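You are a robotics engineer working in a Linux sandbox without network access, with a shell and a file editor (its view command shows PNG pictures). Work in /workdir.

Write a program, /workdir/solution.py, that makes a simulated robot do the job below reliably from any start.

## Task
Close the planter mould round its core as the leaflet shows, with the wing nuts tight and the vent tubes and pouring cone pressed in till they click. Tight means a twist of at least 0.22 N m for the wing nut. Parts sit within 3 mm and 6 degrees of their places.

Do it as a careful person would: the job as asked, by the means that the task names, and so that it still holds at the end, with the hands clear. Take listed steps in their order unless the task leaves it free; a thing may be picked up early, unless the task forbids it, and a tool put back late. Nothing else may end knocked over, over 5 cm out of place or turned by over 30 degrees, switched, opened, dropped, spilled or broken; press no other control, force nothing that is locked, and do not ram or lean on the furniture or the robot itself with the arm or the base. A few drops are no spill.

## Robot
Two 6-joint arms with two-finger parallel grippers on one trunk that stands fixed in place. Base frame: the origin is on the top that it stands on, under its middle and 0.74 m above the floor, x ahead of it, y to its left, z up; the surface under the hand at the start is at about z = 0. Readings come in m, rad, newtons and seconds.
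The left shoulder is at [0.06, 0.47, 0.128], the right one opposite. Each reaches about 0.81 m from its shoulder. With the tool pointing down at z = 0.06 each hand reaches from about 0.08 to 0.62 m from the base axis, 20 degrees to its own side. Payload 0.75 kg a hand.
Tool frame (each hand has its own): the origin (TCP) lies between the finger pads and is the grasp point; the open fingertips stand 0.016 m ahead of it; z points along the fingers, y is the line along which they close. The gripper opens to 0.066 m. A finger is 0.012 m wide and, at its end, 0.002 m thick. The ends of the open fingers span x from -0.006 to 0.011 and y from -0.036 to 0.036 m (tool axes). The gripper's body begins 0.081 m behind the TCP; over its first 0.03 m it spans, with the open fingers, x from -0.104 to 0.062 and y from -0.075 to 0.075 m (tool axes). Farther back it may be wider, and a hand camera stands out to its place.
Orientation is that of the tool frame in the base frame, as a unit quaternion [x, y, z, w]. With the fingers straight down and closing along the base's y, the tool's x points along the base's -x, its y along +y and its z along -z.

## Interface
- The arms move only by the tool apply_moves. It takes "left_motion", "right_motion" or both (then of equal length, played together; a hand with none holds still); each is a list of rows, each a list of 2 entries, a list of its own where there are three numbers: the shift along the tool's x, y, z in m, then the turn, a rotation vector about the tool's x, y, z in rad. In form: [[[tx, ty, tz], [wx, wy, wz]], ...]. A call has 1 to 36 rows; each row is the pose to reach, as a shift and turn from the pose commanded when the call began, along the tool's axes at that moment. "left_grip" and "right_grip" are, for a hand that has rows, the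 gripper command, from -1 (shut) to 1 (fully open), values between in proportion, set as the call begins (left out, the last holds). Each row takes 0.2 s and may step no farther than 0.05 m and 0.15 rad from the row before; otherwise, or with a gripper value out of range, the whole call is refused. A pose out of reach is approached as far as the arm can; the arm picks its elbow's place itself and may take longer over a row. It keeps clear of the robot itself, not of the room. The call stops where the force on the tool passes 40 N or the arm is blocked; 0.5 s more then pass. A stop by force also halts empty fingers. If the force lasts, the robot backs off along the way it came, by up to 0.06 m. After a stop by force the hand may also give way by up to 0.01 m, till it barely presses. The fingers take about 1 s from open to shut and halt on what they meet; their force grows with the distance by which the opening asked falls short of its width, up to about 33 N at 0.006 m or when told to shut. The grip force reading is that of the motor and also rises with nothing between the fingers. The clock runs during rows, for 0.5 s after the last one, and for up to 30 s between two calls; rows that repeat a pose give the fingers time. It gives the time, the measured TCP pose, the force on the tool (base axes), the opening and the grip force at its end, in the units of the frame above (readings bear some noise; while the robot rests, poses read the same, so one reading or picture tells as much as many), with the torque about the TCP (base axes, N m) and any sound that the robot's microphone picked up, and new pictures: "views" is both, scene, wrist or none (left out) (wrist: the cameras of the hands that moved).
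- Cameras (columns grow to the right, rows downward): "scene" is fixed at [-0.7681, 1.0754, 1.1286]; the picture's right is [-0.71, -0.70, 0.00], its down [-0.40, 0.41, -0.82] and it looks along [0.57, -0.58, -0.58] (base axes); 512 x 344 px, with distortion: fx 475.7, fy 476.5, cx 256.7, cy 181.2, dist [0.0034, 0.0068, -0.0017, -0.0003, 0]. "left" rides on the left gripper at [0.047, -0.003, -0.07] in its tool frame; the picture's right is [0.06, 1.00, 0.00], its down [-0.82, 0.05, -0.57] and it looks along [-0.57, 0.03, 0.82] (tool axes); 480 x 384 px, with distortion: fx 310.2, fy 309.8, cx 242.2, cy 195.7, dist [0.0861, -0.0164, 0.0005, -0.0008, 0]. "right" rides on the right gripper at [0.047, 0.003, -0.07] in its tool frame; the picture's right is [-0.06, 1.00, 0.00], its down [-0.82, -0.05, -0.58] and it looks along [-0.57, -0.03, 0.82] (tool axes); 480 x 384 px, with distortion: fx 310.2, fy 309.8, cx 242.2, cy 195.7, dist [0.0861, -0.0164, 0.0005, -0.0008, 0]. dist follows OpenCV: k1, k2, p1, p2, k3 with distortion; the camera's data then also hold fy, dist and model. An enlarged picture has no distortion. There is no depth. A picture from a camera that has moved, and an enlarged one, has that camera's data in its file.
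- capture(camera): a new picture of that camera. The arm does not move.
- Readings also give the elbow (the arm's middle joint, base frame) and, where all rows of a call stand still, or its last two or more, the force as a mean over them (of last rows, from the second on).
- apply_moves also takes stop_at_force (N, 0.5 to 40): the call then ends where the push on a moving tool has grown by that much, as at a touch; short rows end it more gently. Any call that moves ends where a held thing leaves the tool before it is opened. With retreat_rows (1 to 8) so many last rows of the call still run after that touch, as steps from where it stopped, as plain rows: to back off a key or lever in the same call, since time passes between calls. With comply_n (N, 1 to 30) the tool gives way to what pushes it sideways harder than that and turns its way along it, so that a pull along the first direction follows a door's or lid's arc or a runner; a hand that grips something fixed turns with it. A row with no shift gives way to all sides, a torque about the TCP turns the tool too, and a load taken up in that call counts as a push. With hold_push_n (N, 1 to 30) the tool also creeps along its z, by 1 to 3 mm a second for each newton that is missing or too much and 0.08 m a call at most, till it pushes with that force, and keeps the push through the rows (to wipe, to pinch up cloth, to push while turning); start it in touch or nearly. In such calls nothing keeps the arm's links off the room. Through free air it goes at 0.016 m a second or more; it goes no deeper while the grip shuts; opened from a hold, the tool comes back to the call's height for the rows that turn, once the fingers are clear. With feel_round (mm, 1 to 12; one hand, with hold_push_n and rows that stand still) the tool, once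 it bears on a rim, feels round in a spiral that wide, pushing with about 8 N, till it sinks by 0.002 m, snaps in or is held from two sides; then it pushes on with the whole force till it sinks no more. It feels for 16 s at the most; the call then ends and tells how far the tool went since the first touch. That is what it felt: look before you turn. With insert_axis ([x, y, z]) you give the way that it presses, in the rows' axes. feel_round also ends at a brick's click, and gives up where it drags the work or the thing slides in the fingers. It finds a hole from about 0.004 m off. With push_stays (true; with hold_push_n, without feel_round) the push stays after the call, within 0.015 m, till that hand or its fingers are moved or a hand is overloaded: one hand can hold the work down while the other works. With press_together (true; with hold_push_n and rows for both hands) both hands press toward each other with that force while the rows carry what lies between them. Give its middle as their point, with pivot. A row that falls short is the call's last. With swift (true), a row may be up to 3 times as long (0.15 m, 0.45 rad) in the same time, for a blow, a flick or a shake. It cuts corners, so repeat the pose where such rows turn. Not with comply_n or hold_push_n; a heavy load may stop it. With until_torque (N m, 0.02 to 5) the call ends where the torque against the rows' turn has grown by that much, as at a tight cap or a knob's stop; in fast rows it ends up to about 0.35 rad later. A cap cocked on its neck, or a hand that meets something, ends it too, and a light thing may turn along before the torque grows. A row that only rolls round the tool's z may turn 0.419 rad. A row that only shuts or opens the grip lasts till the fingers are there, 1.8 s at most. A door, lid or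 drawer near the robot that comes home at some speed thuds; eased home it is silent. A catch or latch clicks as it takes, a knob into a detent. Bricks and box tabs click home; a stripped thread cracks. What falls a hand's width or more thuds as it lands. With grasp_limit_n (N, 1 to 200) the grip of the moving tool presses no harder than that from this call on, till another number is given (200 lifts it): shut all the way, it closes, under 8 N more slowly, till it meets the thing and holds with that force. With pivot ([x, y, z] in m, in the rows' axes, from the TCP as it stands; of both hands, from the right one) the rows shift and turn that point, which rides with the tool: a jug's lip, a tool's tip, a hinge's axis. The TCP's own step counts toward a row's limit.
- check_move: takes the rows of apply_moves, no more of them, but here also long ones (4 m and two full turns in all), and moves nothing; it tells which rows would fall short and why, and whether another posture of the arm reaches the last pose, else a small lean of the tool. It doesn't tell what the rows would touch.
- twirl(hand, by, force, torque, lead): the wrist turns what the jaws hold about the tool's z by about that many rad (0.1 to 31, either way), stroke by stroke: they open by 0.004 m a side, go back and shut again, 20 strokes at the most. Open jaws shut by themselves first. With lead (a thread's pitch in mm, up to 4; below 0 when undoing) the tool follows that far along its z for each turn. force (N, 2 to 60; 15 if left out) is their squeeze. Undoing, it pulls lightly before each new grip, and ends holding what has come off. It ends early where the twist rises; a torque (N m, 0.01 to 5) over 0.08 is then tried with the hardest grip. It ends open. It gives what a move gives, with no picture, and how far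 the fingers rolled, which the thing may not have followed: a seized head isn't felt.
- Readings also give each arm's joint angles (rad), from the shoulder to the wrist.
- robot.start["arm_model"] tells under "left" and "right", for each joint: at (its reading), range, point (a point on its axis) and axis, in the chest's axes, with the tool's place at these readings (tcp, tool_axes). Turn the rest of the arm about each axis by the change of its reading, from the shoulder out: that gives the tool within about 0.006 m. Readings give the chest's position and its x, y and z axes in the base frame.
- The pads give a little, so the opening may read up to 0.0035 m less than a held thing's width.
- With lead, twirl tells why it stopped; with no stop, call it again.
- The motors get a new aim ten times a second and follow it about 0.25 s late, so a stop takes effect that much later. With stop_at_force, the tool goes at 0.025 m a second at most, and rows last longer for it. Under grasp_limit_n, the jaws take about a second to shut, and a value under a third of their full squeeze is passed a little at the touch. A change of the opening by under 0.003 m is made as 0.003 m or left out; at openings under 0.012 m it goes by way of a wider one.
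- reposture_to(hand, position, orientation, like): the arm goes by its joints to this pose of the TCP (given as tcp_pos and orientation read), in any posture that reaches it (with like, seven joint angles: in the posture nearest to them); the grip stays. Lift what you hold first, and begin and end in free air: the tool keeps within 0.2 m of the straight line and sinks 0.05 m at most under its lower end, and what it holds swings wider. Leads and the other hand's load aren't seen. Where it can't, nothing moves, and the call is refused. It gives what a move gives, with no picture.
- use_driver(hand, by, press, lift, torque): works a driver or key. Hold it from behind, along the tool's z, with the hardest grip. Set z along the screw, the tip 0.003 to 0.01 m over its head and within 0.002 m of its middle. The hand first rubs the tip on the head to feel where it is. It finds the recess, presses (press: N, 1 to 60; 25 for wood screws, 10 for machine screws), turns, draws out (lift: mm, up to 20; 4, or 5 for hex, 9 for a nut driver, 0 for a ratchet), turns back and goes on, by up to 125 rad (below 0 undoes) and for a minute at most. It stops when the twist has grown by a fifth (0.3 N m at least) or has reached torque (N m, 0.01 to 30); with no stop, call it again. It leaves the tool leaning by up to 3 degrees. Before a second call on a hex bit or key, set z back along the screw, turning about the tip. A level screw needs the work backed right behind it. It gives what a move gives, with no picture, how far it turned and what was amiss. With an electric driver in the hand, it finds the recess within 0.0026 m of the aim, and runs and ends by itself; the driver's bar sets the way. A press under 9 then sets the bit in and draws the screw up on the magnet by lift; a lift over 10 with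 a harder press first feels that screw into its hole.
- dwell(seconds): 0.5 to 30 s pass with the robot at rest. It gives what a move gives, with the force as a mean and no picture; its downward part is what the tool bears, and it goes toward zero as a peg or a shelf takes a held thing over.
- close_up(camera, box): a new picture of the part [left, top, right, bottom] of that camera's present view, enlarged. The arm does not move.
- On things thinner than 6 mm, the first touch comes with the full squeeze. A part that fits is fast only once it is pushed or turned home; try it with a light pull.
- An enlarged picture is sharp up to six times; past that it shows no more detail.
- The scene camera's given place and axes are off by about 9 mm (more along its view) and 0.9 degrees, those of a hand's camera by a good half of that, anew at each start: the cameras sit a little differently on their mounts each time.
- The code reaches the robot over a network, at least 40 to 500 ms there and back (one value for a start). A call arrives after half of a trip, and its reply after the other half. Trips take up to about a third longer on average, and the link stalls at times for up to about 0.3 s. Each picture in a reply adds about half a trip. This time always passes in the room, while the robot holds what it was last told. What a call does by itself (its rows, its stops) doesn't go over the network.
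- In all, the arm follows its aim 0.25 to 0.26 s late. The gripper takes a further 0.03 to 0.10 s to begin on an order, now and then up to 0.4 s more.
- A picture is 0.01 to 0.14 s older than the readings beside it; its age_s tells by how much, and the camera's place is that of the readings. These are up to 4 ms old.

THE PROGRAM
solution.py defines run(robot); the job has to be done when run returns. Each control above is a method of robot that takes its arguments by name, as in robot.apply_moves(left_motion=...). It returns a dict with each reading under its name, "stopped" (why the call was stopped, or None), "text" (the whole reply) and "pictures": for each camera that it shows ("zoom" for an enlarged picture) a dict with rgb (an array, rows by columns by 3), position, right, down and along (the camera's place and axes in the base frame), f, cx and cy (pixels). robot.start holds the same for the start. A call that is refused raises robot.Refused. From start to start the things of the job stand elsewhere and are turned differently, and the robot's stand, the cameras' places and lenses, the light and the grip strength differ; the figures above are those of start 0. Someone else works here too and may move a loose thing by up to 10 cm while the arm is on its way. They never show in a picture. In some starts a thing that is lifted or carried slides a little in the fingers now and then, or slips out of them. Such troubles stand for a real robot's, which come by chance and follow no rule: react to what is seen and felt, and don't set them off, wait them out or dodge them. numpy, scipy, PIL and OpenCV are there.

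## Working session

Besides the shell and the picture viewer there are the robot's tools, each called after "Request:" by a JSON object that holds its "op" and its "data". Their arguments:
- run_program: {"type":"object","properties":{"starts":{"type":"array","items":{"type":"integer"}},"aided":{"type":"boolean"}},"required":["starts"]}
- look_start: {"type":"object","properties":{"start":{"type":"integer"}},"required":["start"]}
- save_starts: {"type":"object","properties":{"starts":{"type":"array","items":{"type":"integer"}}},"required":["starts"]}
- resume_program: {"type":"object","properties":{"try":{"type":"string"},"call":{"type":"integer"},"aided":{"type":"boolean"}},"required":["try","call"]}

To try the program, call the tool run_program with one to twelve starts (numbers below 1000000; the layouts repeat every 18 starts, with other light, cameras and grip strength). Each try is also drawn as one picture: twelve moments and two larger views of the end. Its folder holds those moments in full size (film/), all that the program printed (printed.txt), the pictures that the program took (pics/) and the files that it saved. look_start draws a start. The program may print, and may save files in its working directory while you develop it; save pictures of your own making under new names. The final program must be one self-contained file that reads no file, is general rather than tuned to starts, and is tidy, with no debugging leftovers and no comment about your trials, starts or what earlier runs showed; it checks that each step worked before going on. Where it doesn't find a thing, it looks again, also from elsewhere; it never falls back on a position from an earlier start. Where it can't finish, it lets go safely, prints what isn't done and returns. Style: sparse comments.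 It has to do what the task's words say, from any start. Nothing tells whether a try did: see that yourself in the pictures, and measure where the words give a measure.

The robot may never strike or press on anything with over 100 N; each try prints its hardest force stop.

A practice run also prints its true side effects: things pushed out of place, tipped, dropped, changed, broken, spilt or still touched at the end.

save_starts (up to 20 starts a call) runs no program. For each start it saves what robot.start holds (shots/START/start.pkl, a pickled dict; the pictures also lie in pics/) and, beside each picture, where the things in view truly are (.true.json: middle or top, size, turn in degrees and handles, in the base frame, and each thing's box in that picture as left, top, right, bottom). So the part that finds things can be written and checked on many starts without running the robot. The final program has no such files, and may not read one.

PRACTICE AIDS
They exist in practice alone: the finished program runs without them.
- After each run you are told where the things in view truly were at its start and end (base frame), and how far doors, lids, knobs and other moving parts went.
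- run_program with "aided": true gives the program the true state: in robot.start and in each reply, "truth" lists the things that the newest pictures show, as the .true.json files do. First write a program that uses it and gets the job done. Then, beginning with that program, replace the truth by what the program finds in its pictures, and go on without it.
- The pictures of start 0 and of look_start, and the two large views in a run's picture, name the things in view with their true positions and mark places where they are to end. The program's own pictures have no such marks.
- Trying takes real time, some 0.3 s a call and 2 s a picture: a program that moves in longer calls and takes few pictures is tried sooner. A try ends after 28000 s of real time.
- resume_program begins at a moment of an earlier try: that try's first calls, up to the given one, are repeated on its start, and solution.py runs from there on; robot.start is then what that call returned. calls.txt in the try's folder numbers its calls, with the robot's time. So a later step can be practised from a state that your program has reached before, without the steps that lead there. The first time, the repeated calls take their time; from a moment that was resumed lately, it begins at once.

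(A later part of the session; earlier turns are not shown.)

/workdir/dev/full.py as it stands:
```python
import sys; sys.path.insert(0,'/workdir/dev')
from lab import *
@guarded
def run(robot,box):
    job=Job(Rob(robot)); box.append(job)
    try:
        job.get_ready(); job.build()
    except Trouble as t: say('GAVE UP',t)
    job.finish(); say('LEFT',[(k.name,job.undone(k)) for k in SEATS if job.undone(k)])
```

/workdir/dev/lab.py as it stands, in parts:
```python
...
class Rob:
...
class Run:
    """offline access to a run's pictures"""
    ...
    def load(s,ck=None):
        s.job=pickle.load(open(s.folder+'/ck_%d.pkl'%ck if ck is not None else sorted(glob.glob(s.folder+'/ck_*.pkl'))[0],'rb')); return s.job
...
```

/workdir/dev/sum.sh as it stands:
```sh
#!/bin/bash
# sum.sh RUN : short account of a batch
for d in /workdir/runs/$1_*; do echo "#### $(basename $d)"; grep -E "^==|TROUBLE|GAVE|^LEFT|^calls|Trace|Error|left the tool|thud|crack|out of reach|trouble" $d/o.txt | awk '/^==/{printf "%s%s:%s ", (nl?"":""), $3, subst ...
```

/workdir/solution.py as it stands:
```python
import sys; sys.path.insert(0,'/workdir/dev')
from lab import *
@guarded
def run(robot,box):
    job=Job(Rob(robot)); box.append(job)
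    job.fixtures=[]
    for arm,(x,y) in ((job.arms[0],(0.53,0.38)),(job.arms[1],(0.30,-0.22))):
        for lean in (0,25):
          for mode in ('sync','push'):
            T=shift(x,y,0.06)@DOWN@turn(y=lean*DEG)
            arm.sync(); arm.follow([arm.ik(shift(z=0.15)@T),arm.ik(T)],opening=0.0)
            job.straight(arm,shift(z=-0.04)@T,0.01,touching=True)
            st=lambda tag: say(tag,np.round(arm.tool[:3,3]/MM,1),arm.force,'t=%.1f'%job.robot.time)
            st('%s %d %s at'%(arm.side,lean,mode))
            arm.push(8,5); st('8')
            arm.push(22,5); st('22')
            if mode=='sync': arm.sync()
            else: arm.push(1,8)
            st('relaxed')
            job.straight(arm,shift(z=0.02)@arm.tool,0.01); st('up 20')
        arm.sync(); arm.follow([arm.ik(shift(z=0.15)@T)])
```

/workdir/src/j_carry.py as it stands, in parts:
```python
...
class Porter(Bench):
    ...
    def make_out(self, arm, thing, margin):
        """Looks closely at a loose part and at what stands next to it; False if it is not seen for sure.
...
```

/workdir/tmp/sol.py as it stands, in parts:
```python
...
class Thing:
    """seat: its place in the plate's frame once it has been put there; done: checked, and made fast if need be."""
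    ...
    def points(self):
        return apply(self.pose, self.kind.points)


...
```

```bash
cd /workdir/dev; cat > t_mo.py <<'E'
from lab import *
import lab
lab.say=lambda *a: print(*a); lab.snap=lambda *a:None
for f in sorted(glob.glob('/workdir/tmp/col/*.pkl')):
    name=os.path.basename(f)[:-4]; r=Run(name,10); job=r.job; job.robot=Rob.__new__(Rob); job.robot.__dict__['n']=0
    for d in pickle.load(open(f,'rb')):
        if d['what']!='locate' or d['kind'] not in (TUBE,CONE): continue
        shot=r.shot(d['n']); job.shoot=lambda *a:shot; job.around=lambda t:[(k.mesh,T) for k,T in zip(d['kinds'],d['around'])]
        th=Thing(d['kind'],d['pose'])
        if th.points()[:,2].min()>.013: continue
        job.things=[]; print(name[-2:],d['n'],d['kind'].name,end=''); print('      ->',job.make_out(None,th,.08))
E
timeout 500 python t_mo.py 2>&1 | paste - - | cut -c1-230
```

```text
18 633 vent tube  locate ['0.86/72', '0.85/72', '0.85/72', '0.47/78', '0.56/80', '0.67/83'] [ 0.  -0.1 -0.1 -0.5  0.4  0. ]	      -> True
18 707 vent tube  locate ['0.87/64', '0.87/65', '0.87/64', '0.43/73', '0.65/80', '0.67/80'] [ 0.   0.   0.   0.8 -0.4  0. ]	      -> True
18 753 vent tube  locate ['0.83/76', '0.83/76', '0.82/76', '0.52/83', '0.52/82', '0.65/85'] [ 0.   0.1 -0.3 -0.5 -2.9  0. ]	      -> True
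18 768 vent tube  locate ['0.83/69', '0.83/69', '0.83/69', '0.45/79', '0.67/85', '0.68/86'] [-0.1  0.1  0.1  0.   0.   0. ]	      -> True
18 808 vent tube  locate ['0.87/72', '0.88/72', '0.87/72', '0.46/73', '0.62/74', '0.65/77'] [ 0.   0.   0.1  0.  -0.1  0. ]	      -> True
18 826 vent tube  locate ['0.82/66', '0.82/66', '0.83/66', '0.44/76', '0.68/81', '0.67/81'] [ 0.   0.   0.  -1.4  1.   0. ]	      -> True
18 863 pouring cone  locate ['0.97/91', '0.97/91', '0.97/91'] [ 0.   0.   0.1  0.   0.  -4.8]	      -> True
20 608 vent tube  locate ['0.83/72', '0.82/72', '0.83/72', '0.43/84', '0.66/88', '0.65/88'] [ 0.   0.   0.   0.4 -0.4  0. ]	      -> True
20 641 vent tube  locate ['0.81/89', '0.81/89', '0.80/90', '0.42/82', '0.53/80', '0.63/76'] [-0.1  0.   0.2 -0.2 -0.1  0. ]	      -> True
20 644 vent tube  locate ['0.82/78', '0.82/78', '0.83/78', '0.38/85', '0.50/86', '0.63/89'] [0. 0. 0. 0. 0. 0.]	      -> True
20 660 vent tube  locate ['0.83/70', '0.83/70', '0.81/71', '0.48/83', '0.68/87', '0.66/86'] [ 0.2 -0.3 -0.4  0.9 -1.5  0. ]	      -> True
20 696 vent tube  locate ['0.88/81', '0.88/81', '0.88/81', '0.40/85', '0.53/87', '0.67/91'] [ 0.   0.   0.   0.5 -0.9  0. ]	      -> True
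20 711 vent tube  locate ['0.82/72', '0.82/72', '0.82/71', '0.52/84', '0.66/87', '0.68/88'] [ 0.1 -0.3 -0.4 -1.2  1.8 -0.1]	      -> True
20 761 vent tube  locate ['0.86/90', '0.86/90', '0.85/90', '0.54/82', '0.58/81', '0.70/79'] [ 0.   0.   0.1  1.1 -0.1  0.1]	      -> True
20 777 vent tube  locate ['0.82/76', '0.82/76', '0.83/76', '0.50/84', '0.59/87', '0.65/89'] [-0.1 -0.1 -0.2  0.1  0.1 -0.2]	      -> True
20 780 vent tube  locate ['0.85/75', '0.85/75', '0.85/75', '0.41/75', '0.58/74', '0.57/75'] [ 0.   0.  -0.1 -1.  -0.2 -0.1]	      -> True
20 793 vent tube  locate ['0.80/72', '0.80/72', '0.80/72', '0.46/83', '0.55/88', '0.62/88'] [-0.1  0.   0.  -0.9  0.2  0. ]	      -> True
20 855 pouring cone  locate ['0.95/91', '0.95/91', '0.89/91'] [0.  0.  0.2 0.  0.  1.7]	      -> True
20 861 pouring cone  locate ['0.97/91', '0.97/91', '0.95/91'] [ 0.   0.  -0.1  0.   0.   6.8]	      -> True
24 614 vent tube  locate ['0.83/76', '0.83/76', '0.84/77', '0.45/68', '0.77/63', '0.81/61'] [-0.1  0.   0.   1.6  0.   0. ]	      -> False
24 616 vent tube  locate ['0.80/74', '0.79/74', '0.78/74', '0.43/77', '0.62/81', '0.64/85'] [ 0.2  0.  -0.2  0.4  0.4  0. ]	      -> True
24 651 vent tube  locate ['0.86/76', '0.87/76', '0.86/76', '0.42/81', '0.55/82', '0.66/85'] [ 0.   0.   0.  -0.3 -0.3  0. ]	      -> True
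24 664 vent tube  locate ['0.84/81', '0.84/81', '0.84/81', '0.45/92', '0.53/93', '0.67/98'] [ 0.   0.  -0.1  0.2 -0.2  0. ]	      -> True
24 696 vent tube  locate ['0.84/77', '0.84/77', '0.82/77', '0.40/81', '0.54/83', '0.66/86'] [ 0.1 -0.1 -0.2  0.3 -0.5  0.1]	      -> True
24 711 vent tube  locate ['0.83/65', '0.83/65', '0.83/64', '0.44/74', '0.56/79', '0.60/80'] [ 0.   0.1 -0.1 -0.5  0.8  0. ]	      -> True
24 735 vent tube  locate ['0.84/80', '0.85/80', '0.84/80', '0.49/70', '0.71/66', '0.74/65'] [ 0.   0.  -0.1 -0.9  0.3  0. ]	      -> True
24 749 vent tube  locate ['0.88/78', '0.88/78', '0.87/78', '0.49/89', '0.69/94', '0.69/94'] [0.  0.  0.  0.  0.5 0. ]	      -> True
24 783 pouring cone  locate ['0.97/91', '0.97/91', '0.96/91'] [ 0.   0.  -0.1  0.   0.   5.7]	      -> True
28 570 vent tube  locate ['0.86/79', '0.87/79', '0.86/79', '0.39/84', '0.54/85', '0.64/89'] [ 0.   0.  -0.1  0.5  0.3  0. ]	      -> True
28 609 vent tube  locate ['0.85/86', '0.85/86', '0.84/86', '0.46/81', '0.62/80', '0.71/77'] [ 0.   0.  -0.2  0.1  0.1  0. ]	      -> True
28 611 vent tube  locate ['0.90/73', '0.90/73', '0.90/73', '0.47/72', '0.64/71', '0.68/72'] [ 0.1  0.1 -0.3 -0.6  0.7  0. ]	      -> True
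28 636 vent tube  locate ['0.85/80', '0.82/80', '0.85/80', '0.46/90', '0.54/92', '0.66/95'] [ 0.   0.   0.   0.3 -0.5  0. ]	      -> True
28 681 vent tube  locate ['0.87/76', '0.88/76', '0.88/75', '0.45/75', '0.63/74', '0.67/74'] [0. 0. 0. 0. 0. 0.]	      -> True
28 698 vent tube  locate ['0.84/83', '0.84/83', '0.82/82', '0.47/91', '0.55/93', '0.66/98'] [-0.1  0.1  0.1 -0.3  0.7  0.1]	      -> True
28 739 vent tube  locate ['0.76/63', '0.76/63', '0.76/63', '0.42/65', '0.56/70', '0.61/77'] [-0.1 -0.1  0.4 -1.1 -0.4 -0.2]	      -> True
28 754 vent tube  locate ['0.85/78', '0.85/78', '0.86/79', '0.49/86', '0.59/95', '0.57/94'] [0. 0. 0. 0. 0. 0.]	      -> True
28 757 vent tube  locate ['0.85/68', '0.84/68', '0.85/69', '0.46/80', '0.59/83', '0.62/83'] [ 0.4  0.2 -0.4  0.7  0.3  0. ]	      -> True
28 792 pouring cone  locate ['0.97/92', '0.97/93', '0.97/92'] [ 0.   0.   0.1  0.   0.  -7. ]	      -> True
30 621 vent tube  locate ['0.82/77', '0.84/77', '0.81/77', '0.41/84', '0.56/87', '0.63/89'] [ 0.  -0.2 -0.2 -0.4 -0.8  0. ]	      -> True
30 662 vent tube  locate ['0.83/74', '0.83/73', '0.83/72', '0.47/84', '0.66/87', '0.65/88'] [-0.1  0.1  0.1  1.  -1.3  0. ]	      -> True
30 664 vent tube  locate ['0.80/82', '0.80/82', '0.80/82', '0.43/90', '0.51/93', '0.60/97'] [ 0.   0.   0.  -0.3  0.1  0. ]	      -> True
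30 706 vent tube  locate ['0.85/83', '0.85/83', '0.86/83', '0.38/87', '0.51/91', '0.66/94'] [ 0.   0.   0.   2.1 -2.8  0. ]	      -> True
30 719 vent tube  locate ['0.78/65', '0.75/65', '0.75/65', '0.39/76', '0.58/81', '0.51/81'] [ 0.2  0.  -0.2 -0.5 -0.1  0.1]	      -> True
30 781 vent tube  locate ['0.85/87', '0.85/87', '0.85/87', '0.36/92', '0.51/95', '0.65/96'] [ 0.   0.   0.  -0.3  0.2  0. ]	      -> True
30 794 vent tube  locate ['0.75/64', '0.72/65', '0.71/65', '0.39/75', '0.54/79', '0.51/77'] [ 0.3  0.  -0.3  1.   0.1 -0.1]	      -> True
30 825 pouring cone  locate ['0.90/94', '0.90/94', '0.90/94'] [0.1 0.1 0.3 0.  0.  0.8]	      -> True
31 563 vent tube  locate ['0.88/81', '0.89/81', '0.89/81', '0.48/89', '0.58/89', '0.68/93'] [ 0.   0.   0.  -0.6  0.1  0. ]	      -> True
31 599 vent tube  locate ['0.87/81', '0.87/81', '0.87/81', '0.38/87', '0.53/88', '0.67/91'] [0.  0.  0.1 0.3 0.1 0. ]	      -> True
31 634 vent tube  locate ['0.71/78', '0.82/78', '0.80/78', '0.33/78', '0.54/78', '0.49/78'] [-0.3  0.1 -0.1  1.   6.1  0.2]	      -> True
31 648 vent tube  locate ['0.80/75', '0.80/75', '0.80/75', '0.42/82', '0.55/85', '0.62/90'] [ 0.1  0.1 -0.1  0.3 -0.2  0. ]	      -> True
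31 680 vent tube  locate ['0.63/78', '0.58/89', '0.63/78', '0.41/94', '0.51/89', '0.53/84'] [ 0.8  0.3 -0.5 -1.   1.4 -0.2]	      -> True
31 693 vent tube  locate ['0.81/68', '0.78/68', '0.78/68', '0.46/76', '0.58/82', '0.56/83'] [-0.1 -0.1  0.2  0.1  0.1  0. ]	      -> True
31 725 pouring cone  locate ['0.95/94', '0.95/93', '0.95/93'] [0.  0.  0.  0.  0.  3.3]	      -> True
32 1340 vent tube  locate ['0.86/73', '0.86/74', '0.86/74', '0.51/81', '0.61/83', '0.69/88'] [ 0.  -0.1 -0.1  0.3  1.4  0. ]	      -> True
32 1370 vent tube  locate ['0.87/66', '0.86/66', '0.86/64', '0.47/75', '0.64/78', '0.64/79'] [ 0.   0.2  0.   0.5 -0.8  0. ]	      -> True
32 1400 vent tube  locate ['0.82/63', '0.81/61', '0.80/61', '0.56/79', '0.80/81', '0.81/81'] [  2.1   6.8   0.3 171.9 -53.2  -2.9]	      -> False
35 562 vent tube  locate ['0.78/81', '0.79/81', '0.80/79', '0.49/88', '0.50/89', '0.60/94'] [ 0.   0.   0.1 -1.7 -6.1  0.1]	      -> True
35 597 vent tube  locate ['0.85/75', '0.85/75', '0.85/75', '0.47/85', '0.67/92', '0.68/92'] [ 0.   0.   0.   0.4 -1.   0. ]	      -> True
35 632 vent tube  locate ['0.81/84', '0.81/84', '0.81/84', '0.37/89', '0.51/91', '0.63/94'] [ 0.1  0.  -0.2 -2.3 -1.2  0. ]	      -> True
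35 645 vent tube  locate ['0.87/61', '0.86/61', '0.86/61', '0.45/71', '0.62/77', '0.71/76'] [-0.1  0.1  0.1  0.   0.  -0.1]	      -> True
35 663 vent tube  locate ['0.86/71', '0.85/71', '0.85/71', '0.38/84', '0.58/78', '0.66/71'] [-0.1  0.   0.1 -0.1  0.5 -0.2]	      -> True
35 665 vent tube  locate ['0.91/68', '0.91/68', '0.90/68', '0.46/70', '0.63/70', '0.68/70'] [ 0.   0.   0.  -0.1 -0.8  0. ]	      -> True
35 682 vent tube  locate ['0.87/65', '0.86/65', '0.86/65', '0.53/77', '0.73/81', '0.73/81'] [ 0.   0.2  0.2 -0.1 -0.6  0. ]	      -> True
35 714 pouring cone  locate ['0.94/91', '0.93/91', '0.93/91'] [0.  0.  0.2 0.  0.  3.1]	      -> True
39 723 vent tube  locate ['0.82/74', '0.81/74', '0.83/72', '0.41/81', '0.51/83', '0.60/86'] [ 0.   0.   0.1  0.1 -0.5  0. ]	      -> True
39 760 vent tube  locate ['0.85/69', '0.84/69', '0.84/68', '0.45/77', '0.60/83', '0.58/83'] [-0.2  0.2 -0.2 -1.2  1.3  0. ]	      -> True
39 798 vent tube  locate ['0.79/87', '0.79/87', '0.76/88', '0.35/90', '0.51/92', '0.67/79'] [ 0.   0.  -0.3 -0.9 -1.3  0.1]	      -> True
39 800 vent tube  locate ['0.84/77', '0.83/77', '0.81/77', '0.37/81', '0.51/83', '0.64/86'] [ 0.   0.   0.  -0.5 -1.2  0. ]	      -> True
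39 814 vent tube  locate ['0.78/71', '0.78/71', '0.75/72', '0.44/78', '0.54/80', '0.62/82'] [ 0.1 -0.2 -0.3  0.1 -0.6  0. ]	      -> True
39 846 vent tube  locate ['0.84/85', '0.84/85', '0.85/85', '0.38/88', '0.53/90', '0.58/86'] [ 0.   0.  -0.1  0.7  0.6  0.1]	      -> True
39 858 vent tube  locate ['0.82/64', '0.81/64', '0.80/65', '0.43/76', '0.60/80', '0.58/81'] [ 0.1  0.  -0.1 -0.2  0.   0.1]	      -> True
39 896 pouring cone  locate ['0.95/94', '0.95/93', '0.95/93'] [0.  0.  0.  0.  0.  3.3]	      -> True
40 575 vent tube  locate ['0.88/85', '0.89/85', '0.89/85', '0.47/78', '0.62/77', '0.63/74'] [ 0.1  0.  -0.1  0.   0.   0. ]	      -> True
40 578 vent tube  locate ['0.85/76', '0.85/76', '0.84/76', '0.43/81', '0.57/85', '0.62/90'] [ 0.1  0.  -0.1 -0.4  0.   0. ]	      -> True
40 612 vent tube  locate ['0.86/81', '0.87/81', '0.85/78', '0.63/62', '0.71/65', '0.71/86'] [ 0.   0.  -0.3 -0.9 -0.8  0. ]	      -> True
40 625 vent tube  locate ['0.29/62', '0.20/58', '0.76/41', '0.43/50', '0.59/52', '0.55/53'] [-13.6  22.8 -18.5  91.9   9.5  39.2]	      -> True
40 636 vent tube  locate ['0.83/55', '0.81/55', '0.82/55', '0.38/80', '0.65/79', '0.64/81'] [ 0.1 -0.1  0.1  0.   0.   0. ]	      -> True
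40 669 vent tube  locate ['0.89/84', '0.89/84', '0.88/85', '0.59/79', '0.63/78', '0.65/77'] [ 0.   0.   0.   0.   0.1 -0.1]	      -> True
40 684 vent tube  locate ['0.90/78', '0.90/78', '0.90/78', '0.46/82', '0.59/82', '0.68/88'] [-0.1 -0.1 -0.2 -0.2  0.  -0.1]	      -> True
40 686 vent tube  locate ['0.90/74', '0.90/74', '0.91/74', '0.50/83', '0.60/85', '0.70/88'] [0.1 0.1 0.2 0.4 0.1 0. ]	      -> True
40 722 vent tube  locate ['0.76/75', '0.75/75', '0.76/75', '0.35/75', '0.53/75', '0.58/75'] [ 0.   0.   0.   0.   1.  -0.1]	      -> True
40 735 vent tube  locate ['0.87/71', '0.87/71', '0.87/71', '0.50/83', '0.72/87', '0.72/87'] [ 0.   0.   0.   0.  -0.6  0. ]	      -> True
40 769 pouring cone  locate ['0.83/100', '0.83/100', '0.80/100'] [ 0.   0.1 -0.2 -0.8  1.4 -0.8]	      -> True
40 793 pouring cone  locate ['0.62/120', '0.32/110', '0.64/120'] [ 0.   0.  -0.1 -7.1  1.4 -3.2]	      -> True
40 795 pouring cone  locate ['0.85/99', '0.84/99', '0.84/99'] [ 0.  -0.2  0.1  0.6  2.4  0.8]	      -> True
40 825 pouring cone  locate ['0.85/100', '0.85/100', '0.86/100'] [ 0.  -0.1 -0.1 -3.1  1.9 -1.2]	      -> True
40 855 pouring cone  locate ['0.36/99', '0.35/98', '0.34/98', '0.17/99'] [-1.2 -0.1  0.3  1.2  0.  -0.5]	      -> False
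40 863 pouring cone  locate ['0.85/99', '0.87/99', '0.88/99'] [0.  0.  0.  0.9 2.3 0.4]	      -> True
40 893 pouring cone  locate ['0.36/99', '0.36/99', '0.33/99', '0.13/102'] [-0.3 -0.3 -0.4 -2.3  1.5  1.7]	      -> False
45 618 vent tube  locate ['0.86/77', '0.85/77', '0.85/76', '0.40/85', '0.60/86', '0.66/90'] [-0.1 -0.2 -0.2 -0.6 -2.2  0.1]	      -> True
45 663 vent tube  locate ['0.56/34', '0.55/34', '0.55/34', '0.46/54', '0.52/59', '0.53/59'] [  0.   -0.1   7.  180.   -0.4   0. ]	      -> False
```

```bash
cd /workdir; sed -i 's/left the tool|thud/left the tool|pop|caught|thud/' dev/sum.sh; cp dev/full.py solution.py; rm -rf src_046; cp -r src src_046
```

```text
(no output)
```

Request:
{"op": "run_program", "data": {"starts": [55,56,57,58,59,61,62,63,65,68,69,70], "aided": true}}

```text
start 55: the program ran to its end; ended at 1813 s after 886 calls; force stops 0; side effects: none; picture: runs/046_start55/film.png
truly, at the start (base frame, m): mould plate middle [0.242, 0.019, 0.063], turned 102.0 degrees; mould core middle [0.424, 0.058, 0.035], turned -76.0 degrees; mould quarter middle [0.267, 0.222, 0.045], turned -24.0 degrees; flange clip middle [0.207, 0.401, 0.047], turned 98.0 degrees; mould quarter middle [0.076, 0.243, 0.045], turned -103.0 degrees; flange clip middle [0.259, 0.408, 0.047], turned 98.0 degrees; mould quarter middle [0.433, 0.203, 0.045], turned -92.0 degrees; flange clip middle [0.31, 0.415, 0.047], turned 98.0 degrees; mould quarter middle [0.436, 0.32, 0.045], turned 73.0 degrees; flange clip middle [0.362, 0.422, 0.047], turned 98.0 degrees; mould lid middle [0.07, -0.258, 0.015], turned 31.0 degrees; wing nut middle [0.552, -0.318, 0.009], turned 46.0 degrees; vent tube middle [0.279, -0.153, 0.007], turned 175.0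 degrees; wing nut middle [0.325, -0.543, 0.009], turned -160.0 degrees; vent tube middle [0.289, -0.461, 0.007], turned -107.0 degrees; wing nut middle [0.255, -0.311, 0.009], turned -29.0 degrees
truly, at the end (base frame, m): mould plate middle [0.242, 0.019, 0.063], turned 101.0 degrees; mould core middle [0.242, 0.019, 0.058], turned 12.0 degrees; mould quarter middle [0.208, -0.031, 0.063], turned -124.0 degrees; flange clip middle [0.258, -0.062, 0.06], turned -79.0 degrees; mould quarter middle [0.292, -0.015, 0.063], turned -33.0 degrees; flange clip middle [0.161, 0.003, 0.06], turned -169.0 degrees; mould quarter middle [0.191, 0.053, 0.063], turned 146.0 degrees; flange clip middle [0.225, 0.1, 0.06], turned 102.0 degrees; mould quarter middle [0.275, 0.07, 0.063], turned 57.0 degrees; flange clip middle [0.322, 0.036, 0.06], turned 9.0 degrees; mould lid middle [0.241, 0.018, 0.123], turned 102.0 degrees; wing nut middle [0.294, 0.097, 0.128], turned -98.0 degrees; vent tube middle [0.199, 0.01, 0.134], turned -121.0 degrees; wing nut middle [0.32, -0.033, 0.128], turned -165.0 degrees; vent tube middle [0.283, 0.027, 0.134], turned -66.0 degrees; wing nut middle [0.19, -0.059, 0.128], turned 58.0 degrees

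start 56: the program ran to its end; ended at 1883 s after 904 calls; force stops 0; side effects: none; picture: runs/046_start56/film.png
truly, at the start (base frame, m): mould plate middle [0.287, 0.007, 0.063], turned 180.0 degrees; mould core middle [0.461, -0.077, 0.035], turned 121.0 degrees; mould quarter middle [0.381, 0.21, 0.045], turned -9.0 degrees; flange clip middle [0.228, 0.402, 0.047], turned 105.0 degrees; mould quarter middle [0.59, 0.389, 0.045], turned 169.0 degrees; flange clip middle [0.279, 0.415, 0.047], turned 105.0 degrees; mould quarter middle [0.101, 0.143, 0.045], turned -170.0 degrees; flange clip middle [0.329, 0.429, 0.047], turned 105.0 degrees; mould quarter middle [0.271, 0.214, 0.045], turned 42.0 degrees; flange clip middle [0.379, 0.442, 0.047], turned 105.0 degrees; mould lid middle [0.286, -0.197, 0.015], turned -88.0 degrees; wing nut middle [0.1, -0.267, 0.009], turned 35.0 degrees; vent tube middle [0.494, 0.031, 0.006], turned -87.0 degrees; wing nut middle [0.341, -0.316, 0.009], turned 101.0 degrees; vent tube middle [0.163, -0.224, 0.007], turned 97.0 degrees; wing nut middle [0.338, -0.377, 0.009], turned 58.0 degrees
truly, at the end (base frame, m): mould plate middle [0.287, 0.008, 0.063], turned 179.0 degrees; mould core middle [0.287, 0.008, 0.058], turned 154.0 degrees; mould quarter middle [0.329, -0.036, 0.063], turned -46.0 degrees; flange clip middle [0.286, -0.076, 0.06], turned -91.0 degrees; mould quarter middle [0.243, -0.035, 0.063], turned -136.0 degrees; flange clip middle [0.37, 0.006, 0.06], turned -1.0 degrees; mould quarter middle [0.244, 0.052, 0.063], turned 134.0 degrees; flange clip middle [0.289, 0.091, 0.06], turned 88.0 degrees; mould quarter middle [0.331, 0.05, 0.063], turned 45.0 degrees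; flange clip middle [0.204, 0.009, 0.06], turned 179.0 degrees; mould lid middle [0.288, 0.007, 0.123], turned -91.0 degrees; wing nut middle [0.352, -0.059, 0.128], turned 125.0 degrees; vent tube middle [0.245, 0.008, 0.134], turned 162.0 degrees; wing nut middle [0.354, 0.073, 0.128], turned 167.0 degrees; vent tube middle [0.288, 0.05, 0.134], turned 87.0 degrees; wing nut middle [0.219, -0.058, 0.128], turned 70.0 degrees

start 57: the program ran to its end; ended at 2049 s after 906 calls; force stops 0; side effects: none; picture: runs/046_start57/film.png
truly, at the start (base frame, m): mould plate middle [0.285, 0.02, 0.063], turned 167.0 degrees; mould core middle [0.47, -0.034, 0.035], turned -32.0 degrees; mould quarter middle [0.231, 0.221, 0.045], turned -58.0 degrees; flange clip middle [0.253, 0.387, 0.047], turned 95.0 degrees; mould quarter middle [0.022, 0.331, 0.045], turned 49.0 degrees; flange clip middle [0.305, 0.391, 0.047], turned 95.0 degrees; mould quarter middle [0.408, 0.23, 0.045], turned -45.0 degrees; flange clip middle [0.357, 0.396, 0.047], turned 95.0 degrees; mould quarter middle [0.597, 0.331, 0.045], turned -50.0 degrees; flange clip middle [0.408, 0.401, 0.047], turned 95.0 degrees; mould lid middle [0.152, -0.24, 0.015], turned 31.0 degrees; wing nut middle [0.51, -0.267, 0.009], turned -19.0 degrees; vent tube middle [0.332, -0.348, 0.007], turned 136.0 degrees; wing nut middle [0.327, -0.148, 0.009], turned -91.0 degrees; vent tube middle [0.309, -0.265, 0.007], turned -132.0 degrees; wing nut middle [0.517, -0.102, 0.009], turned 174.0 degrees
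truly, at the end (base frame, m): mould plate middle [0.285, 0.02, 0.063], turned 167.0 degrees; mould core middle [0.285, 0.021, 0.058], turned -15.0 degrees; mould quarter middle [0.317, -0.031, 0.063], turned -57.0 degrees; flange clip middle [0.266, -0.061, 0.06], turned -104.0 degrees; mould quarter middle [0.234, -0.012, 0.063], turned -149.0 degrees; flange clip middle [0.303, 0.101, 0.06], turned 78.0 degrees; mould quarter middle [0.253, 0.072, 0.063], turned 122.0 degrees; flange clip middle [0.204, 0.039, 0.06], turned 167.0 degrees; mould quarter middle [0.336, 0.053, 0.063], turned 32.0 degrees; flange clip middle [0.365, 0.001, 0.06], turned -12.0 degrees; mould lid middle [0.285, 0.021, 0.123], turned 77.0 degrees; wing nut middle [0.335, -0.059, 0.128], turned 151.0 degrees; vent tube middle [0.243, 0.031, 0.134], turned -139.0 degrees; wing nut middle [0.235, 0.1, 0.128], turned 13.0 degrees; vent tube middle [0.327, 0.011, 0.134], turned -30.0 degrees; wing nut middle [0.365, 0.07, 0.128], turned -97.0 degrees

start 58: the program ran to its end; ended at 1831 s after 842 calls; force stops 0; side effects: none; picture: runs/046_start58/film.png
truly, at the start (base frame, m): mould plate middle [0.213, 0.003, 0.063], turned -65.0 degrees; mould core middle [0.446, 0.121, 0.035], turned 13.0 degrees; mould quarter middle [0.299, 0.276, 0.045], turned -113.0 degrees; flange clip middle [0.334, 0.433, 0.047], turned 73.0 degrees; mould quarter middle [0.107, 0.262, 0.045], turned -21.0 degrees; flange clip middle [0.383, 0.418, 0.047], turned 73.0 degrees; mould quarter middle [0.464, 0.21, 0.045], turned 80.0 degrees; flange clip middle [0.433, 0.403, 0.047], turned 73.0 degrees; mould quarter middle [0.493, 0.298, 0.045], turned -97.0 degrees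; flange clip middle [0.483, 0.389, 0.047], turned 73.0 degrees; mould lid middle [0.293, -0.244, 0.015], turned -91.0 degrees; wing nut middle [0.595, -0.357, 0.009], turned 173.0 degrees; vent tube middle [0.46, -0.215, 0.007], turned -95.0 degrees; wing nut middle [0.531, -0.371, 0.009], turned 1.0 degrees; vent tube middle [0.475, 0.063, 0.007], turned -33.0 degrees; wing nut middle [0.199, -0.519, 0.009], turned 123.0 degrees
truly, at the end (base frame, m): mould plate middle [0.213, 0.003, 0.063], turned -65.0 degrees; mould core middle [0.213, 0.002, 0.058], turned 5.0 degrees; mould quarter middle [0.155, 0.024, 0.063], turned 160.0 degrees; flange clip middle [0.138, -0.032, 0.06], turned -155.0 degrees; mould quarter middle [0.192, -0.054, 0.063], turned -111.0 degrees; flange clip middle [0.248, -0.072, 0.06], turned -66.0 degrees; mould quarter middle [0.234, 0.06, 0.063], turned 70.0 degrees; flange clip middle [0.288, 0.037, 0.06], turned 25.0 degrees; mould quarter middle [0.27, -0.019, 0.063], turned -20.0 degrees; flange clip middle [0.178, 0.078, 0.06], turned 115.0 degrees; mould lid middle [0.214, 0.002, 0.123], turned -65.0 degrees; wing nut middle [0.301, -0.03, 0.128], turned -168.0 degrees; vent tube middle [0.175, -0.016, 0.134], turned -100.0 degrees; wing nut middle [0.18, -0.085, 0.128], turned 160.0 degrees; vent tube middle [0.196, 0.041, 0.134], turned 96.0 degrees; wing nut middle [0.125, 0.036, 0.128], turned 152.0 degrees

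start 59: the program ran to its end; ended at 1712 s after 835 calls; force stops 0; side effects: none; picture: runs/046_start59/film.png
truly, at the start (base frame, m): mould plate middle [0.253, 0.092, 0.063], turned 86.0 degrees; mould core middle [0.485, 0.042, 0.035], turned 179.0 degrees; mould quarter middle [0.054, 0.166, 0.045], turned -43.0 degrees; flange clip middle [0.223, 0.494, 0.047], turned 72.0 degrees; mould quarter middle [0.172, 0.293, 0.045], turned 14.0 degrees; flange clip middle [0.272, 0.478, 0.047], turned 72.0 degrees; mould quarter middle [0.358, 0.291, 0.045], turned -173.0 degrees; flange clip middle [0.322, 0.462, 0.047], turned 72.0 degrees; mould quarter middle [0.452, 0.275, 0.045], turned -151.0 degrees; flange clip middle [0.371, 0.446, 0.047], turned 72.0 degrees; mould lid middle [0.136, -0.138, 0.015], turned -9.0 degrees; vent tube middle [0.457, -0.378, 0.007], turned -109.0 degrees; wing nut middle [0.07, -0.342, 0.009], turned 80.0 degrees; vent tube middle [0.493, -0.021, 0.007], turned -32.0 degrees; wing nut middle [0.601, -0.271, 0.009], turned 122.0 degrees; vent tube middle [0.494, -0.206, 0.007], turned -92.0 degrees
truly, at the end (base frame, m): mould plate middle [0.252, 0.091, 0.063], turned 86.0 degrees; mould core middle [0.252, 0.091, 0.058], turned 120.0 degrees; mould quarter middle [0.292, 0.046, 0.063], turned -49.0 degrees; flange clip middle [0.247, 0.009, 0.06], turned -93.0 degrees; mould quarter middle [0.298, 0.131, 0.063], turned 41.0 degrees; flange clip middle [0.169, 0.097, 0.06], turned 176.0 degrees; mould quarter middle [0.212, 0.137, 0.063], turned 131.0 degrees; flange clip middle [0.334, 0.085, 0.06], turned -5.0 degrees; mould quarter middle [0.206, 0.051, 0.063], turned -139.0 degrees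; flange clip middle [0.258, 0.173, 0.06], turned 87.0 degrees; mould lid middle [0.253, 0.09, 0.123], turned -4.0 degrees; wing nut middle [0.181, 0.03, 0.128], turned 149.0 degrees; vent tube middle [0.256, 0.133, 0.134], turned 60.0 degrees; wing nut middle [0.323, 0.153, 0.128], turned -89.0 degrees; vent tube middle [0.21, 0.093, 0.134], turned -119.0 degrees; wing nut middle [0.191, 0.163, 0.128], turned 53.0 degrees

start 61: the program ran to its end; ended at 1646 s after 842 calls; force stops 0; side effects: none; picture: runs/046_start61/film.png
truly, at the start (base frame, m): mould plate middle [0.306, 0.022, 0.063], turned -93.0 degrees; mould core middle [0.475, 0.021, 0.035], turned 66.0 degrees; mould quarter middle [0.265, 0.212, 0.045], turned 163.0 degrees; flange clip middle [0.261, 0.436, 0.047], turned 91.0 degrees; mould quarter middle [0.148, 0.206, 0.045], turned -46.0 degrees; flange clip middle [0.313, 0.437, 0.047], turned 91.0 degrees; mould quarter middle [0.383, 0.224, 0.045], turned 168.0 degrees; flange clip middle [0.365, 0.438, 0.047], turned 91.0 degrees; mould quarter middle [0.541, 0.327, 0.045], turned -71.0 degrees; flange clip middle [0.417, 0.438, 0.047], turned 91.0 degrees; mould lid middle [0.279, -0.194, 0.015], turned -80.0 degrees; wing nut middle [0.14, -0.08, 0.009], turned 119.0 degrees; vent tube middle [0.456, -0.131, 0.007], turned -80.0 degrees; wing nut middle [0.306, -0.392, 0.009], turned 147.0 degrees; vent tube middle [0.364, -0.33, 0.007], turned -149.0 degrees; wing nut middle [0.072, -0.193, 0.009], turned -135.0 degrees
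truly, at the end (base frame, m): mould plate middle [0.306, 0.023, 0.063], turned -93.0 degrees; mould core middle [0.306, 0.022, 0.058], turned 40.0 degrees; mould quarter middle [0.347, -0.023, 0.063], turned -47.0 degrees; flange clip middle [0.302, -0.061, 0.06], turned -92.0 degrees; mould quarter middle [0.351, 0.063, 0.063], turned 42.0 degrees; flange clip middle [0.389, 0.018, 0.06], turned -3.0 degrees; mould quarter middle [0.265, 0.068, 0.063], turned 133.0 degrees; flange clip middle [0.311, 0.105, 0.06], turned 87.0 degrees; mould quarter middle [0.261, -0.019, 0.063], turned -138.0 degrees; flange clip middle [0.224, 0.026, 0.06], turned 177.0 degrees; mould lid middle [0.305, 0.024, 0.123], turned -93.0 degrees; wing nut middle [0.243, 0.092, 0.128], turned 20.0 degrees; vent tube middle [0.303, -0.019, 0.134], turned -83.0 degrees; wing nut middle [0.369, -0.047, 0.128], turned -173.0 degrees; vent tube middle [0.262, 0.026, 0.134], turned -145.0 degrees; wing nut middle [0.375, 0.086, 0.128], turned 90.0 degrees

start 62: the program ran to its end; ended at 1748 s after 879 calls; force stops 0; side effects: none; picture: runs/046_start62/film.png
truly, at the start (base frame, m): mould plate middle [0.31, 0.008, 0.063], turned -90.0 degrees; mould core middle [0.473, -0.024, 0.035], turned -24.0 degrees; mould quarter middle [0.216, 0.222, 0.045], turned -84.0 degrees; flange clip middle [0.236, 0.385, 0.047], turned 93.0 degrees; mould quarter middle [0.491, 0.307, 0.045], turned 83.0 degrees; flange clip middle [0.288, 0.388, 0.047], turned 93.0 degrees; mould quarter middle [0.419, 0.199, 0.045], turned 134.0 degrees; flange clip middle [0.34, 0.391, 0.047], turned 93.0 degrees; mould quarter middle [0.288, 0.495, 0.045], turned 44.0 degrees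; flange clip middle [0.392, 0.393, 0.047], turned 93.0 degrees; mould lid middle [0.093, -0.161, 0.015], turned 74.0 degrees; wing nut middle [0.071, -0.298, 0.009], turned 173.0 degrees; vent tube middle [0.159, -0.001, 0.007], turned 106.0 degrees; wing nut middle [0.581, -0.367, 0.009], turned 162.0 degrees; vent tube middle [0.432, -0.453, 0.007], turned 150.0 degrees; wing nut middle [0.512, -0.292, 0.009], turned 118.0 degrees
truly, at the end (base frame, m): mould plate middle [0.31, 0.008, 0.063], turned -90.0 degrees; mould core middle [0.31, 0.008, 0.058], turned -10.0 degrees; mould quarter middle [0.353, -0.035, 0.063], turned -45.0 degrees; flange clip middle [0.311, -0.075, 0.06], turned -88.0 degrees; mould quarter middle [0.354, 0.051, 0.063], turned 45.0 degrees; flange clip middle [0.393, 0.008, 0.06], turned 0.0 degrees; mould quarter middle [0.267, 0.052, 0.063], turned 135.0 degrees; flange clip middle [0.228, 0.008, 0.06], turned -180.0 degrees; mould quarter middle [0.268, -0.035, 0.063], turned -135.0 degrees; flange clip middle [0.311, 0.091, 0.06], turned 90.0 degrees; mould lid middle [0.311, 0.009, 0.123], turned 90.0 degrees; wing nut middle [0.244, 0.075, 0.128], turned 168.0 degrees; vent tube middle [0.31, 0.052, 0.134], turned 64.0 degrees; wing nut middle [0.377, -0.058, 0.128], turned -174.0 degrees; vent tube middle [0.311, -0.034, 0.134], turned -92.0 degrees; wing nut middle [0.377, 0.075, 0.128], turned -88.0 degrees

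start 63: the program ran to its end; ended at 1963 s after 895 calls; force stops 0; side effects: none; picture: runs/046_start63/film.png
truly, at the start (base frame, m): mould plate middle [0.239, 0.093, 0.063], turned -175.0 degrees; mould core middle [0.488, -0.07, 0.035], turned 117.0 degrees; mould quarter middle [0.269, 0.251, 0.045], turned 97.0 degrees; flange clip middle [0.262, 0.46, 0.047], turned 102.0 degrees; mould quarter middle [0.093, 0.329, 0.045], turned 61.0 degrees; flange clip middle [0.312, 0.471, 0.047], turned 102.0 degrees; mould quarter middle [0.432, 0.239, 0.045], turned -27.0 degrees; flange clip middle [0.363, 0.482, 0.047], turned 102.0 degrees; mould quarter middle [0.442, 0.378, 0.045], turned 78.0 degrees; flange clip middle [0.414, 0.493, 0.047], turned 102.0 degrees; mould lid middle [0.173, -0.121, 0.015], turned -87.0 degrees; wing nut middle [0.27, -0.307, 0.009], turned 169.0 degrees; vent tube middle [0.376, -0.448, 0.007], turned 141.0 degrees; wing nut middle [0.487, -0.423, 0.009], turned -142.0 degrees; vent tube middle [0.462, -0.195, 0.007], turned 94.0 degrees; wing nut middle [0.199, -0.343, 0.009], turned -51.0 degrees
truly, at the end (base frame, m): mould plate middle [0.239, 0.093, 0.063], turned -175.0 degrees; mould core middle [0.239, 0.094, 0.058], turned 148.0 degrees; mould quarter middle [0.193, 0.132, 0.063], turned 141.0 degrees; flange clip middle [0.232, 0.175, 0.06], turned 95.0 degrees; mould quarter middle [0.201, 0.047, 0.063], turned -130.0 degrees; flange clip middle [0.158, 0.086, 0.06], turned -175.0 degrees; mould quarter middle [0.286, 0.055, 0.063], turned -40.0 degrees; flange clip middle [0.247, 0.011, 0.06], turned -84.0 degrees; mould quarter middle [0.278, 0.14, 0.063], turned 51.0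 degrees; flange clip middle [0.321, 0.101, 0.06], turned 5.0 degrees; mould lid middle [0.24, 0.094, 0.123], turned -85.0 degrees; wing nut middle [0.167, 0.153, 0.128], turned 63.0 degrees; vent tube middle [0.244, 0.051, 0.134], turned -92.0 degrees; wing nut middle [0.311, 0.033, 0.128], turned 176.0 degrees; vent tube middle [0.283, 0.098, 0.134], turned -62.0 degrees; wing nut middle [0.299, 0.166, 0.128], turned -83.0 degrees

start 65: the program ran to its end; ended at 1850 s after 903 calls; force stops 0; side effects: none; picture: runs/046_start65/film.png
truly, at the start (base frame, m): mould plate middle [0.31, 0.008, 0.063], turned -90.0 degrees; mould core middle [0.479, 0.072, 0.035], turned -38.0 degrees; mould quarter middle [0.12, 0.147, 0.045], turned 20.0 degrees; flange clip middle [0.27, 0.399, 0.047], turned 82.0 degrees; mould quarter middle [0.247, 0.234, 0.045], turned 96.0 degrees; flange clip middle [0.322, 0.391, 0.047], turned 82.0 degrees; mould quarter middle [0.428, 0.164, 0.045], turned 94.0 degrees; flange clip middle [0.373, 0.384, 0.047], turned 82.0 degrees; mould quarter middle [0.594, 0.285, 0.045], turned 77.0 degrees; flange clip middle [0.425, 0.376, 0.047], turned 82.0 degrees; mould lid middle [0.271, -0.213, 0.015], turned -90.0 degrees; wing nut middle [0.147, -0.366, 0.009], turned -78.0 degrees; vent tube middle [0.151, -0.248, 0.007], turned -125.0 degrees; wing nut middle [0.339, -0.531, 0.009], turned -129.0 degrees; vent tube middle [0.457, -0.108, 0.007], turned -21.0 degrees; wing nut middle [0.08, -0.049, 0.009], turned 169.0 degrees
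truly, at the end (base frame, m): mould plate middle [0.31, 0.008, 0.063], turned -90.0 degrees; mould core middle [0.31, 0.008, 0.058], turned -65.0 degrees; mould quarter middle [0.267, 0.052, 0.063], turned 135.0 degrees; flange clip middle [0.227, 0.008, 0.06], turned -180.0 degrees; mould quarter middle [0.267, -0.035, 0.063], turned -136.0 degrees; flange clip middle [0.31, -0.075, 0.06], turned -90.0 degrees; mould quarter middle [0.353, 0.051, 0.063], turned 45.0 degrees; flange clip middle [0.392, 0.007, 0.06], turned 0.0 degrees; mould quarter middle [0.352, -0.035, 0.063], turned -45.0 degrees; flange clip middle [0.31, 0.091, 0.06], turned 90.0 degrees; mould lid middle [0.309, 0.009, 0.123], turned -90.0 degrees; wing nut middle [0.243, -0.058, 0.128], turned 85.0 degrees; vent tube middle [0.31, 0.052, 0.134], turned 102.0 degrees; wing nut middle [0.376, -0.059, 0.128], turned -174.0 degrees; vent tube middle [0.266, 0.009, 0.134], turned 155.0 degrees; wing nut middle [0.244, 0.075, 0.128], turned 29.0 degrees

start 68: the program ran to its end; ended at 1573 s after 768 calls; force stops 0; side effects: none; picture: runs/046_start68/film.png
truly, at the start (base frame, m): mould plate middle [0.31, 0.008, 0.063], turned -90.0 degrees; mould core middle [0.5, 0.069, 0.035], turned 166.0 degrees; mould quarter middle [0.344, 0.51, 0.045], turned 125.0 degrees; flange clip middle [0.247, 0.384, 0.047], turned 90.0 degrees; mould quarter middle [0.335, 0.284, 0.045], turned 125.0 degrees; flange clip middle [0.299, 0.384, 0.047], turned 90.0 degrees; mould quarter middle [0.445, 0.174, 0.045], turned -114.0 degrees; flange clip middle [0.351, 0.384, 0.047], turned 90.0 degrees; mould quarter middle [0.525, 0.322, 0.045], turned 26.0 degrees; flange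 clip middle [0.403, 0.384, 0.047], turned 90.0 degrees; mould lid middle [0.265, -0.198, 0.015], turned -94.0 degrees; wing nut middle [0.22, -0.31, 0.009], turned 176.0 degrees; vent tube middle [0.438, 0.05, 0.007], turned 73.0 degrees; wing nut middle [0.419, -0.5, 0.009], turned 51.0 degrees; vent tube middle [0.319, -0.478, 0.007], turned 73.0 degrees; vent tube middle [0.49, -0.059, 0.007], turned 48.0 degrees
truly, at the end (base frame, m): mould plate middle [0.31, 0.008, 0.063], turned -90.0 degrees; mould core middle [0.309, 0.008, 0.058], turned 105.0 degrees; flange clip middle [0.309, -0.075, 0.06], turned -90.0 degrees; mould quarter middle [0.266, 0.051, 0.063], turned 135.0 degrees; flange clip middle [0.392, 0.007, 0.06], turned -1.0 degrees; mould quarter middle [0.266, -0.035, 0.063], turned -135.0 degrees; flange clip middle [0.31, 0.091, 0.06], turned 90.0 degrees; mould quarter middle [0.352, -0.035, 0.063], turned -45.0 degrees; flange clip middle [0.227, 0.008, 0.06], turned 179.0 degrees; mould lid middle [0.309, 0.009, 0.123], turned -90.0 degrees; wing nut middle [0.376, -0.058, 0.128], turned 153.0 degrees; vent tube middle [0.309, 0.052, 0.134], turned 86.0 degrees; wing nut middle [0.376, 0.075, 0.128], turned -85.0 degrees; vent tube middle [0.309, -0.034, 0.134], turned -99.0 degrees; wing nut middle [0.243, -0.058, 0.128], turned 81.0 degrees; vent tube middle [0.266, 0.009, 0.134], turned 135.0 degrees

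start 69: the program ran to its end; ended at 2114 s after 852 calls; force stops 0; side effects: none; picture: runs/046_start69/film.png
truly, at the start (base frame, m): mould plate middle [0.279, 0.006, 0.063], turned -91.0 degrees; mould core middle [0.441, 0.048, 0.035], turned -108.0 degrees; mould quarter middle [0.262, 0.198, 0.045], turned 79.0 degrees; flange clip middle [0.304, 0.374, 0.047], turned 93.0 degrees; mould quarter middle [0.162, 0.315, 0.045], turned -125.0 degrees; flange clip middle [0.356, 0.376, 0.047], turned 93.0 degrees; mould quarter middle [0.474, 0.207, 0.045], turned -18.0 degrees; flange clip middle [0.408, 0.379, 0.047], turned 93.0 degrees; mould quarter middle [0.395, 0.455, 0.045], turned 95.0 degrees; flange clip middle [0.459, 0.382, 0.047], turned 93.0 degrees; mould lid middle [0.29, -0.263, 0.015], turned -87.0 degrees; wing nut middle [0.253, -0.415, 0.009], turned 145.0 degrees; vent tube middle [0.487, -0.022, 0.007], turned 158.0 degrees; wing nut middle [0.187, -0.431, 0.009], turned -140.0 degrees; vent tube middle [0.504, -0.076, 0.007], turned 21.0 degrees; wing nut middle [0.048, -0.319, 0.009], turned 89.0 degrees
truly, at the end (base frame, m): mould plate middle [0.28, 0.006, 0.063], turned -91.0 degrees; mould core middle [0.28, 0.006, 0.058], turned -137.0 degrees; mould quarter middle [0.323, 0.049, 0.063], turned 45.0 degrees; flange clip middle [0.198, 0.006, 0.06], turned 180.0 degrees; mould quarter middle [0.322, -0.037, 0.063], turned -45.0 degrees; flange clip middle [0.362, 0.005, 0.06], turned 0.0 degrees; mould quarter middle [0.237, -0.037, 0.063], turned -136.0 degrees; flange clip middle [0.279, -0.077, 0.06], turned -92.0 degrees; mould quarter middle [0.237, 0.05, 0.063], turned 135.0 degrees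; flange clip middle [0.28, 0.089, 0.06], turned 90.0 degrees; mould lid middle [0.281, 0.006, 0.123], turned -1.0 degrees; wing nut middle [0.345, -0.061, 0.128], turned -173.0 degrees; vent tube middle [0.324, 0.005, 0.134], turned -42.0 degrees; wing nut middle [0.347, 0.072, 0.128], turned -85.0 degrees; vent tube middle [0.281, 0.049, 0.134], turned 66.0 degrees; wing nut middle [0.212, -0.06, 0.128], turned 77.0 degrees

start 70: the program ran to its end; ended at 1715 s after 817 calls; force stops 0; side effects: none; picture: runs/046_start70/film.png
truly, at the start (base frame, m): mould plate middle [0.23, 0.087, 0.063], turned -100.0 degrees; mould core middle [0.408, 0.058, 0.035], turned 88.0 degrees; mould quarter middle [0.199, 0.251, 0.045], turned 89.0 degrees; flange clip middle [0.298, 0.415, 0.047], turned 85.0 degrees; mould quarter middle [0.157, 0.365, 0.045], turned 163.0 degrees; flange clip middle [0.35, 0.411, 0.047], turned 85.0 degrees; mould quarter middle [0.402, 0.291, 0.045], turned 28.0 degrees; flange clip middle [0.401, 0.406, 0.047], turned 85.0 degrees; flange clip middle [0.453, 0.401, 0.047], turned 85.0 degrees; mould lid middle [0.223, -0.156, 0.015], turned -177.0 degrees; wing nut middle [0.253, -0.297, 0.009], turned -48.0 degrees; vent tube middle [0.478, -0.397, 0.007], turned 170.0 degrees; vent tube middle [0.499, -0.362, 0.007], turned -71.0 degrees; wing nut middle [0.445, -0.369, 0.009], turned -27.0 degrees; vent tube middle [0.087, -0.246, 0.007], turned 94.0 degrees; wing nut middle [0.183, -0.381, 0.009], turned 65.0 degrees
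truly, at the end (base frame, m): mould plate middle [0.23, 0.087, 0.063], turned -100.0 degrees; mould core middle [0.23, 0.087, 0.058], turned 53.0 degrees; mould quarter middle [0.195, 0.137, 0.063], turned 126.0 degrees; flange clip middle [0.149, 0.1, 0.06], turned 171.0 degrees; mould quarter middle [0.181, 0.052, 0.063], turned -145.0 degrees; flange clip middle [0.216, 0.005, 0.06], turned -99.0 degrees; mould quarter middle [0.265, 0.037, 0.063], turned -54.0 degrees; flange clip middle [0.312, 0.073, 0.06], turned -11.0 degrees; mould quarter middle [0.28, 0.122, 0.063], turned 36.0 degrees; flange clip middle [0.244, 0.169, 0.06], turned 79.0 degrees; mould lid middle [0.23, 0.087, 0.123], turned 80.0 degrees; wing nut middle [0.284, 0.01, 0.128], turned -162.0 degrees; vent tube middle [0.223, 0.045, 0.134], turned -103.0 degrees; wing nut middle [0.153, 0.033, 0.128], turned 145.0 degrees; vent tube middle [0.238, 0.129, 0.134], turned 17.0 degrees; wing nut middle [0.307, 0.141, 0.128], turned -94.0 degrees
```

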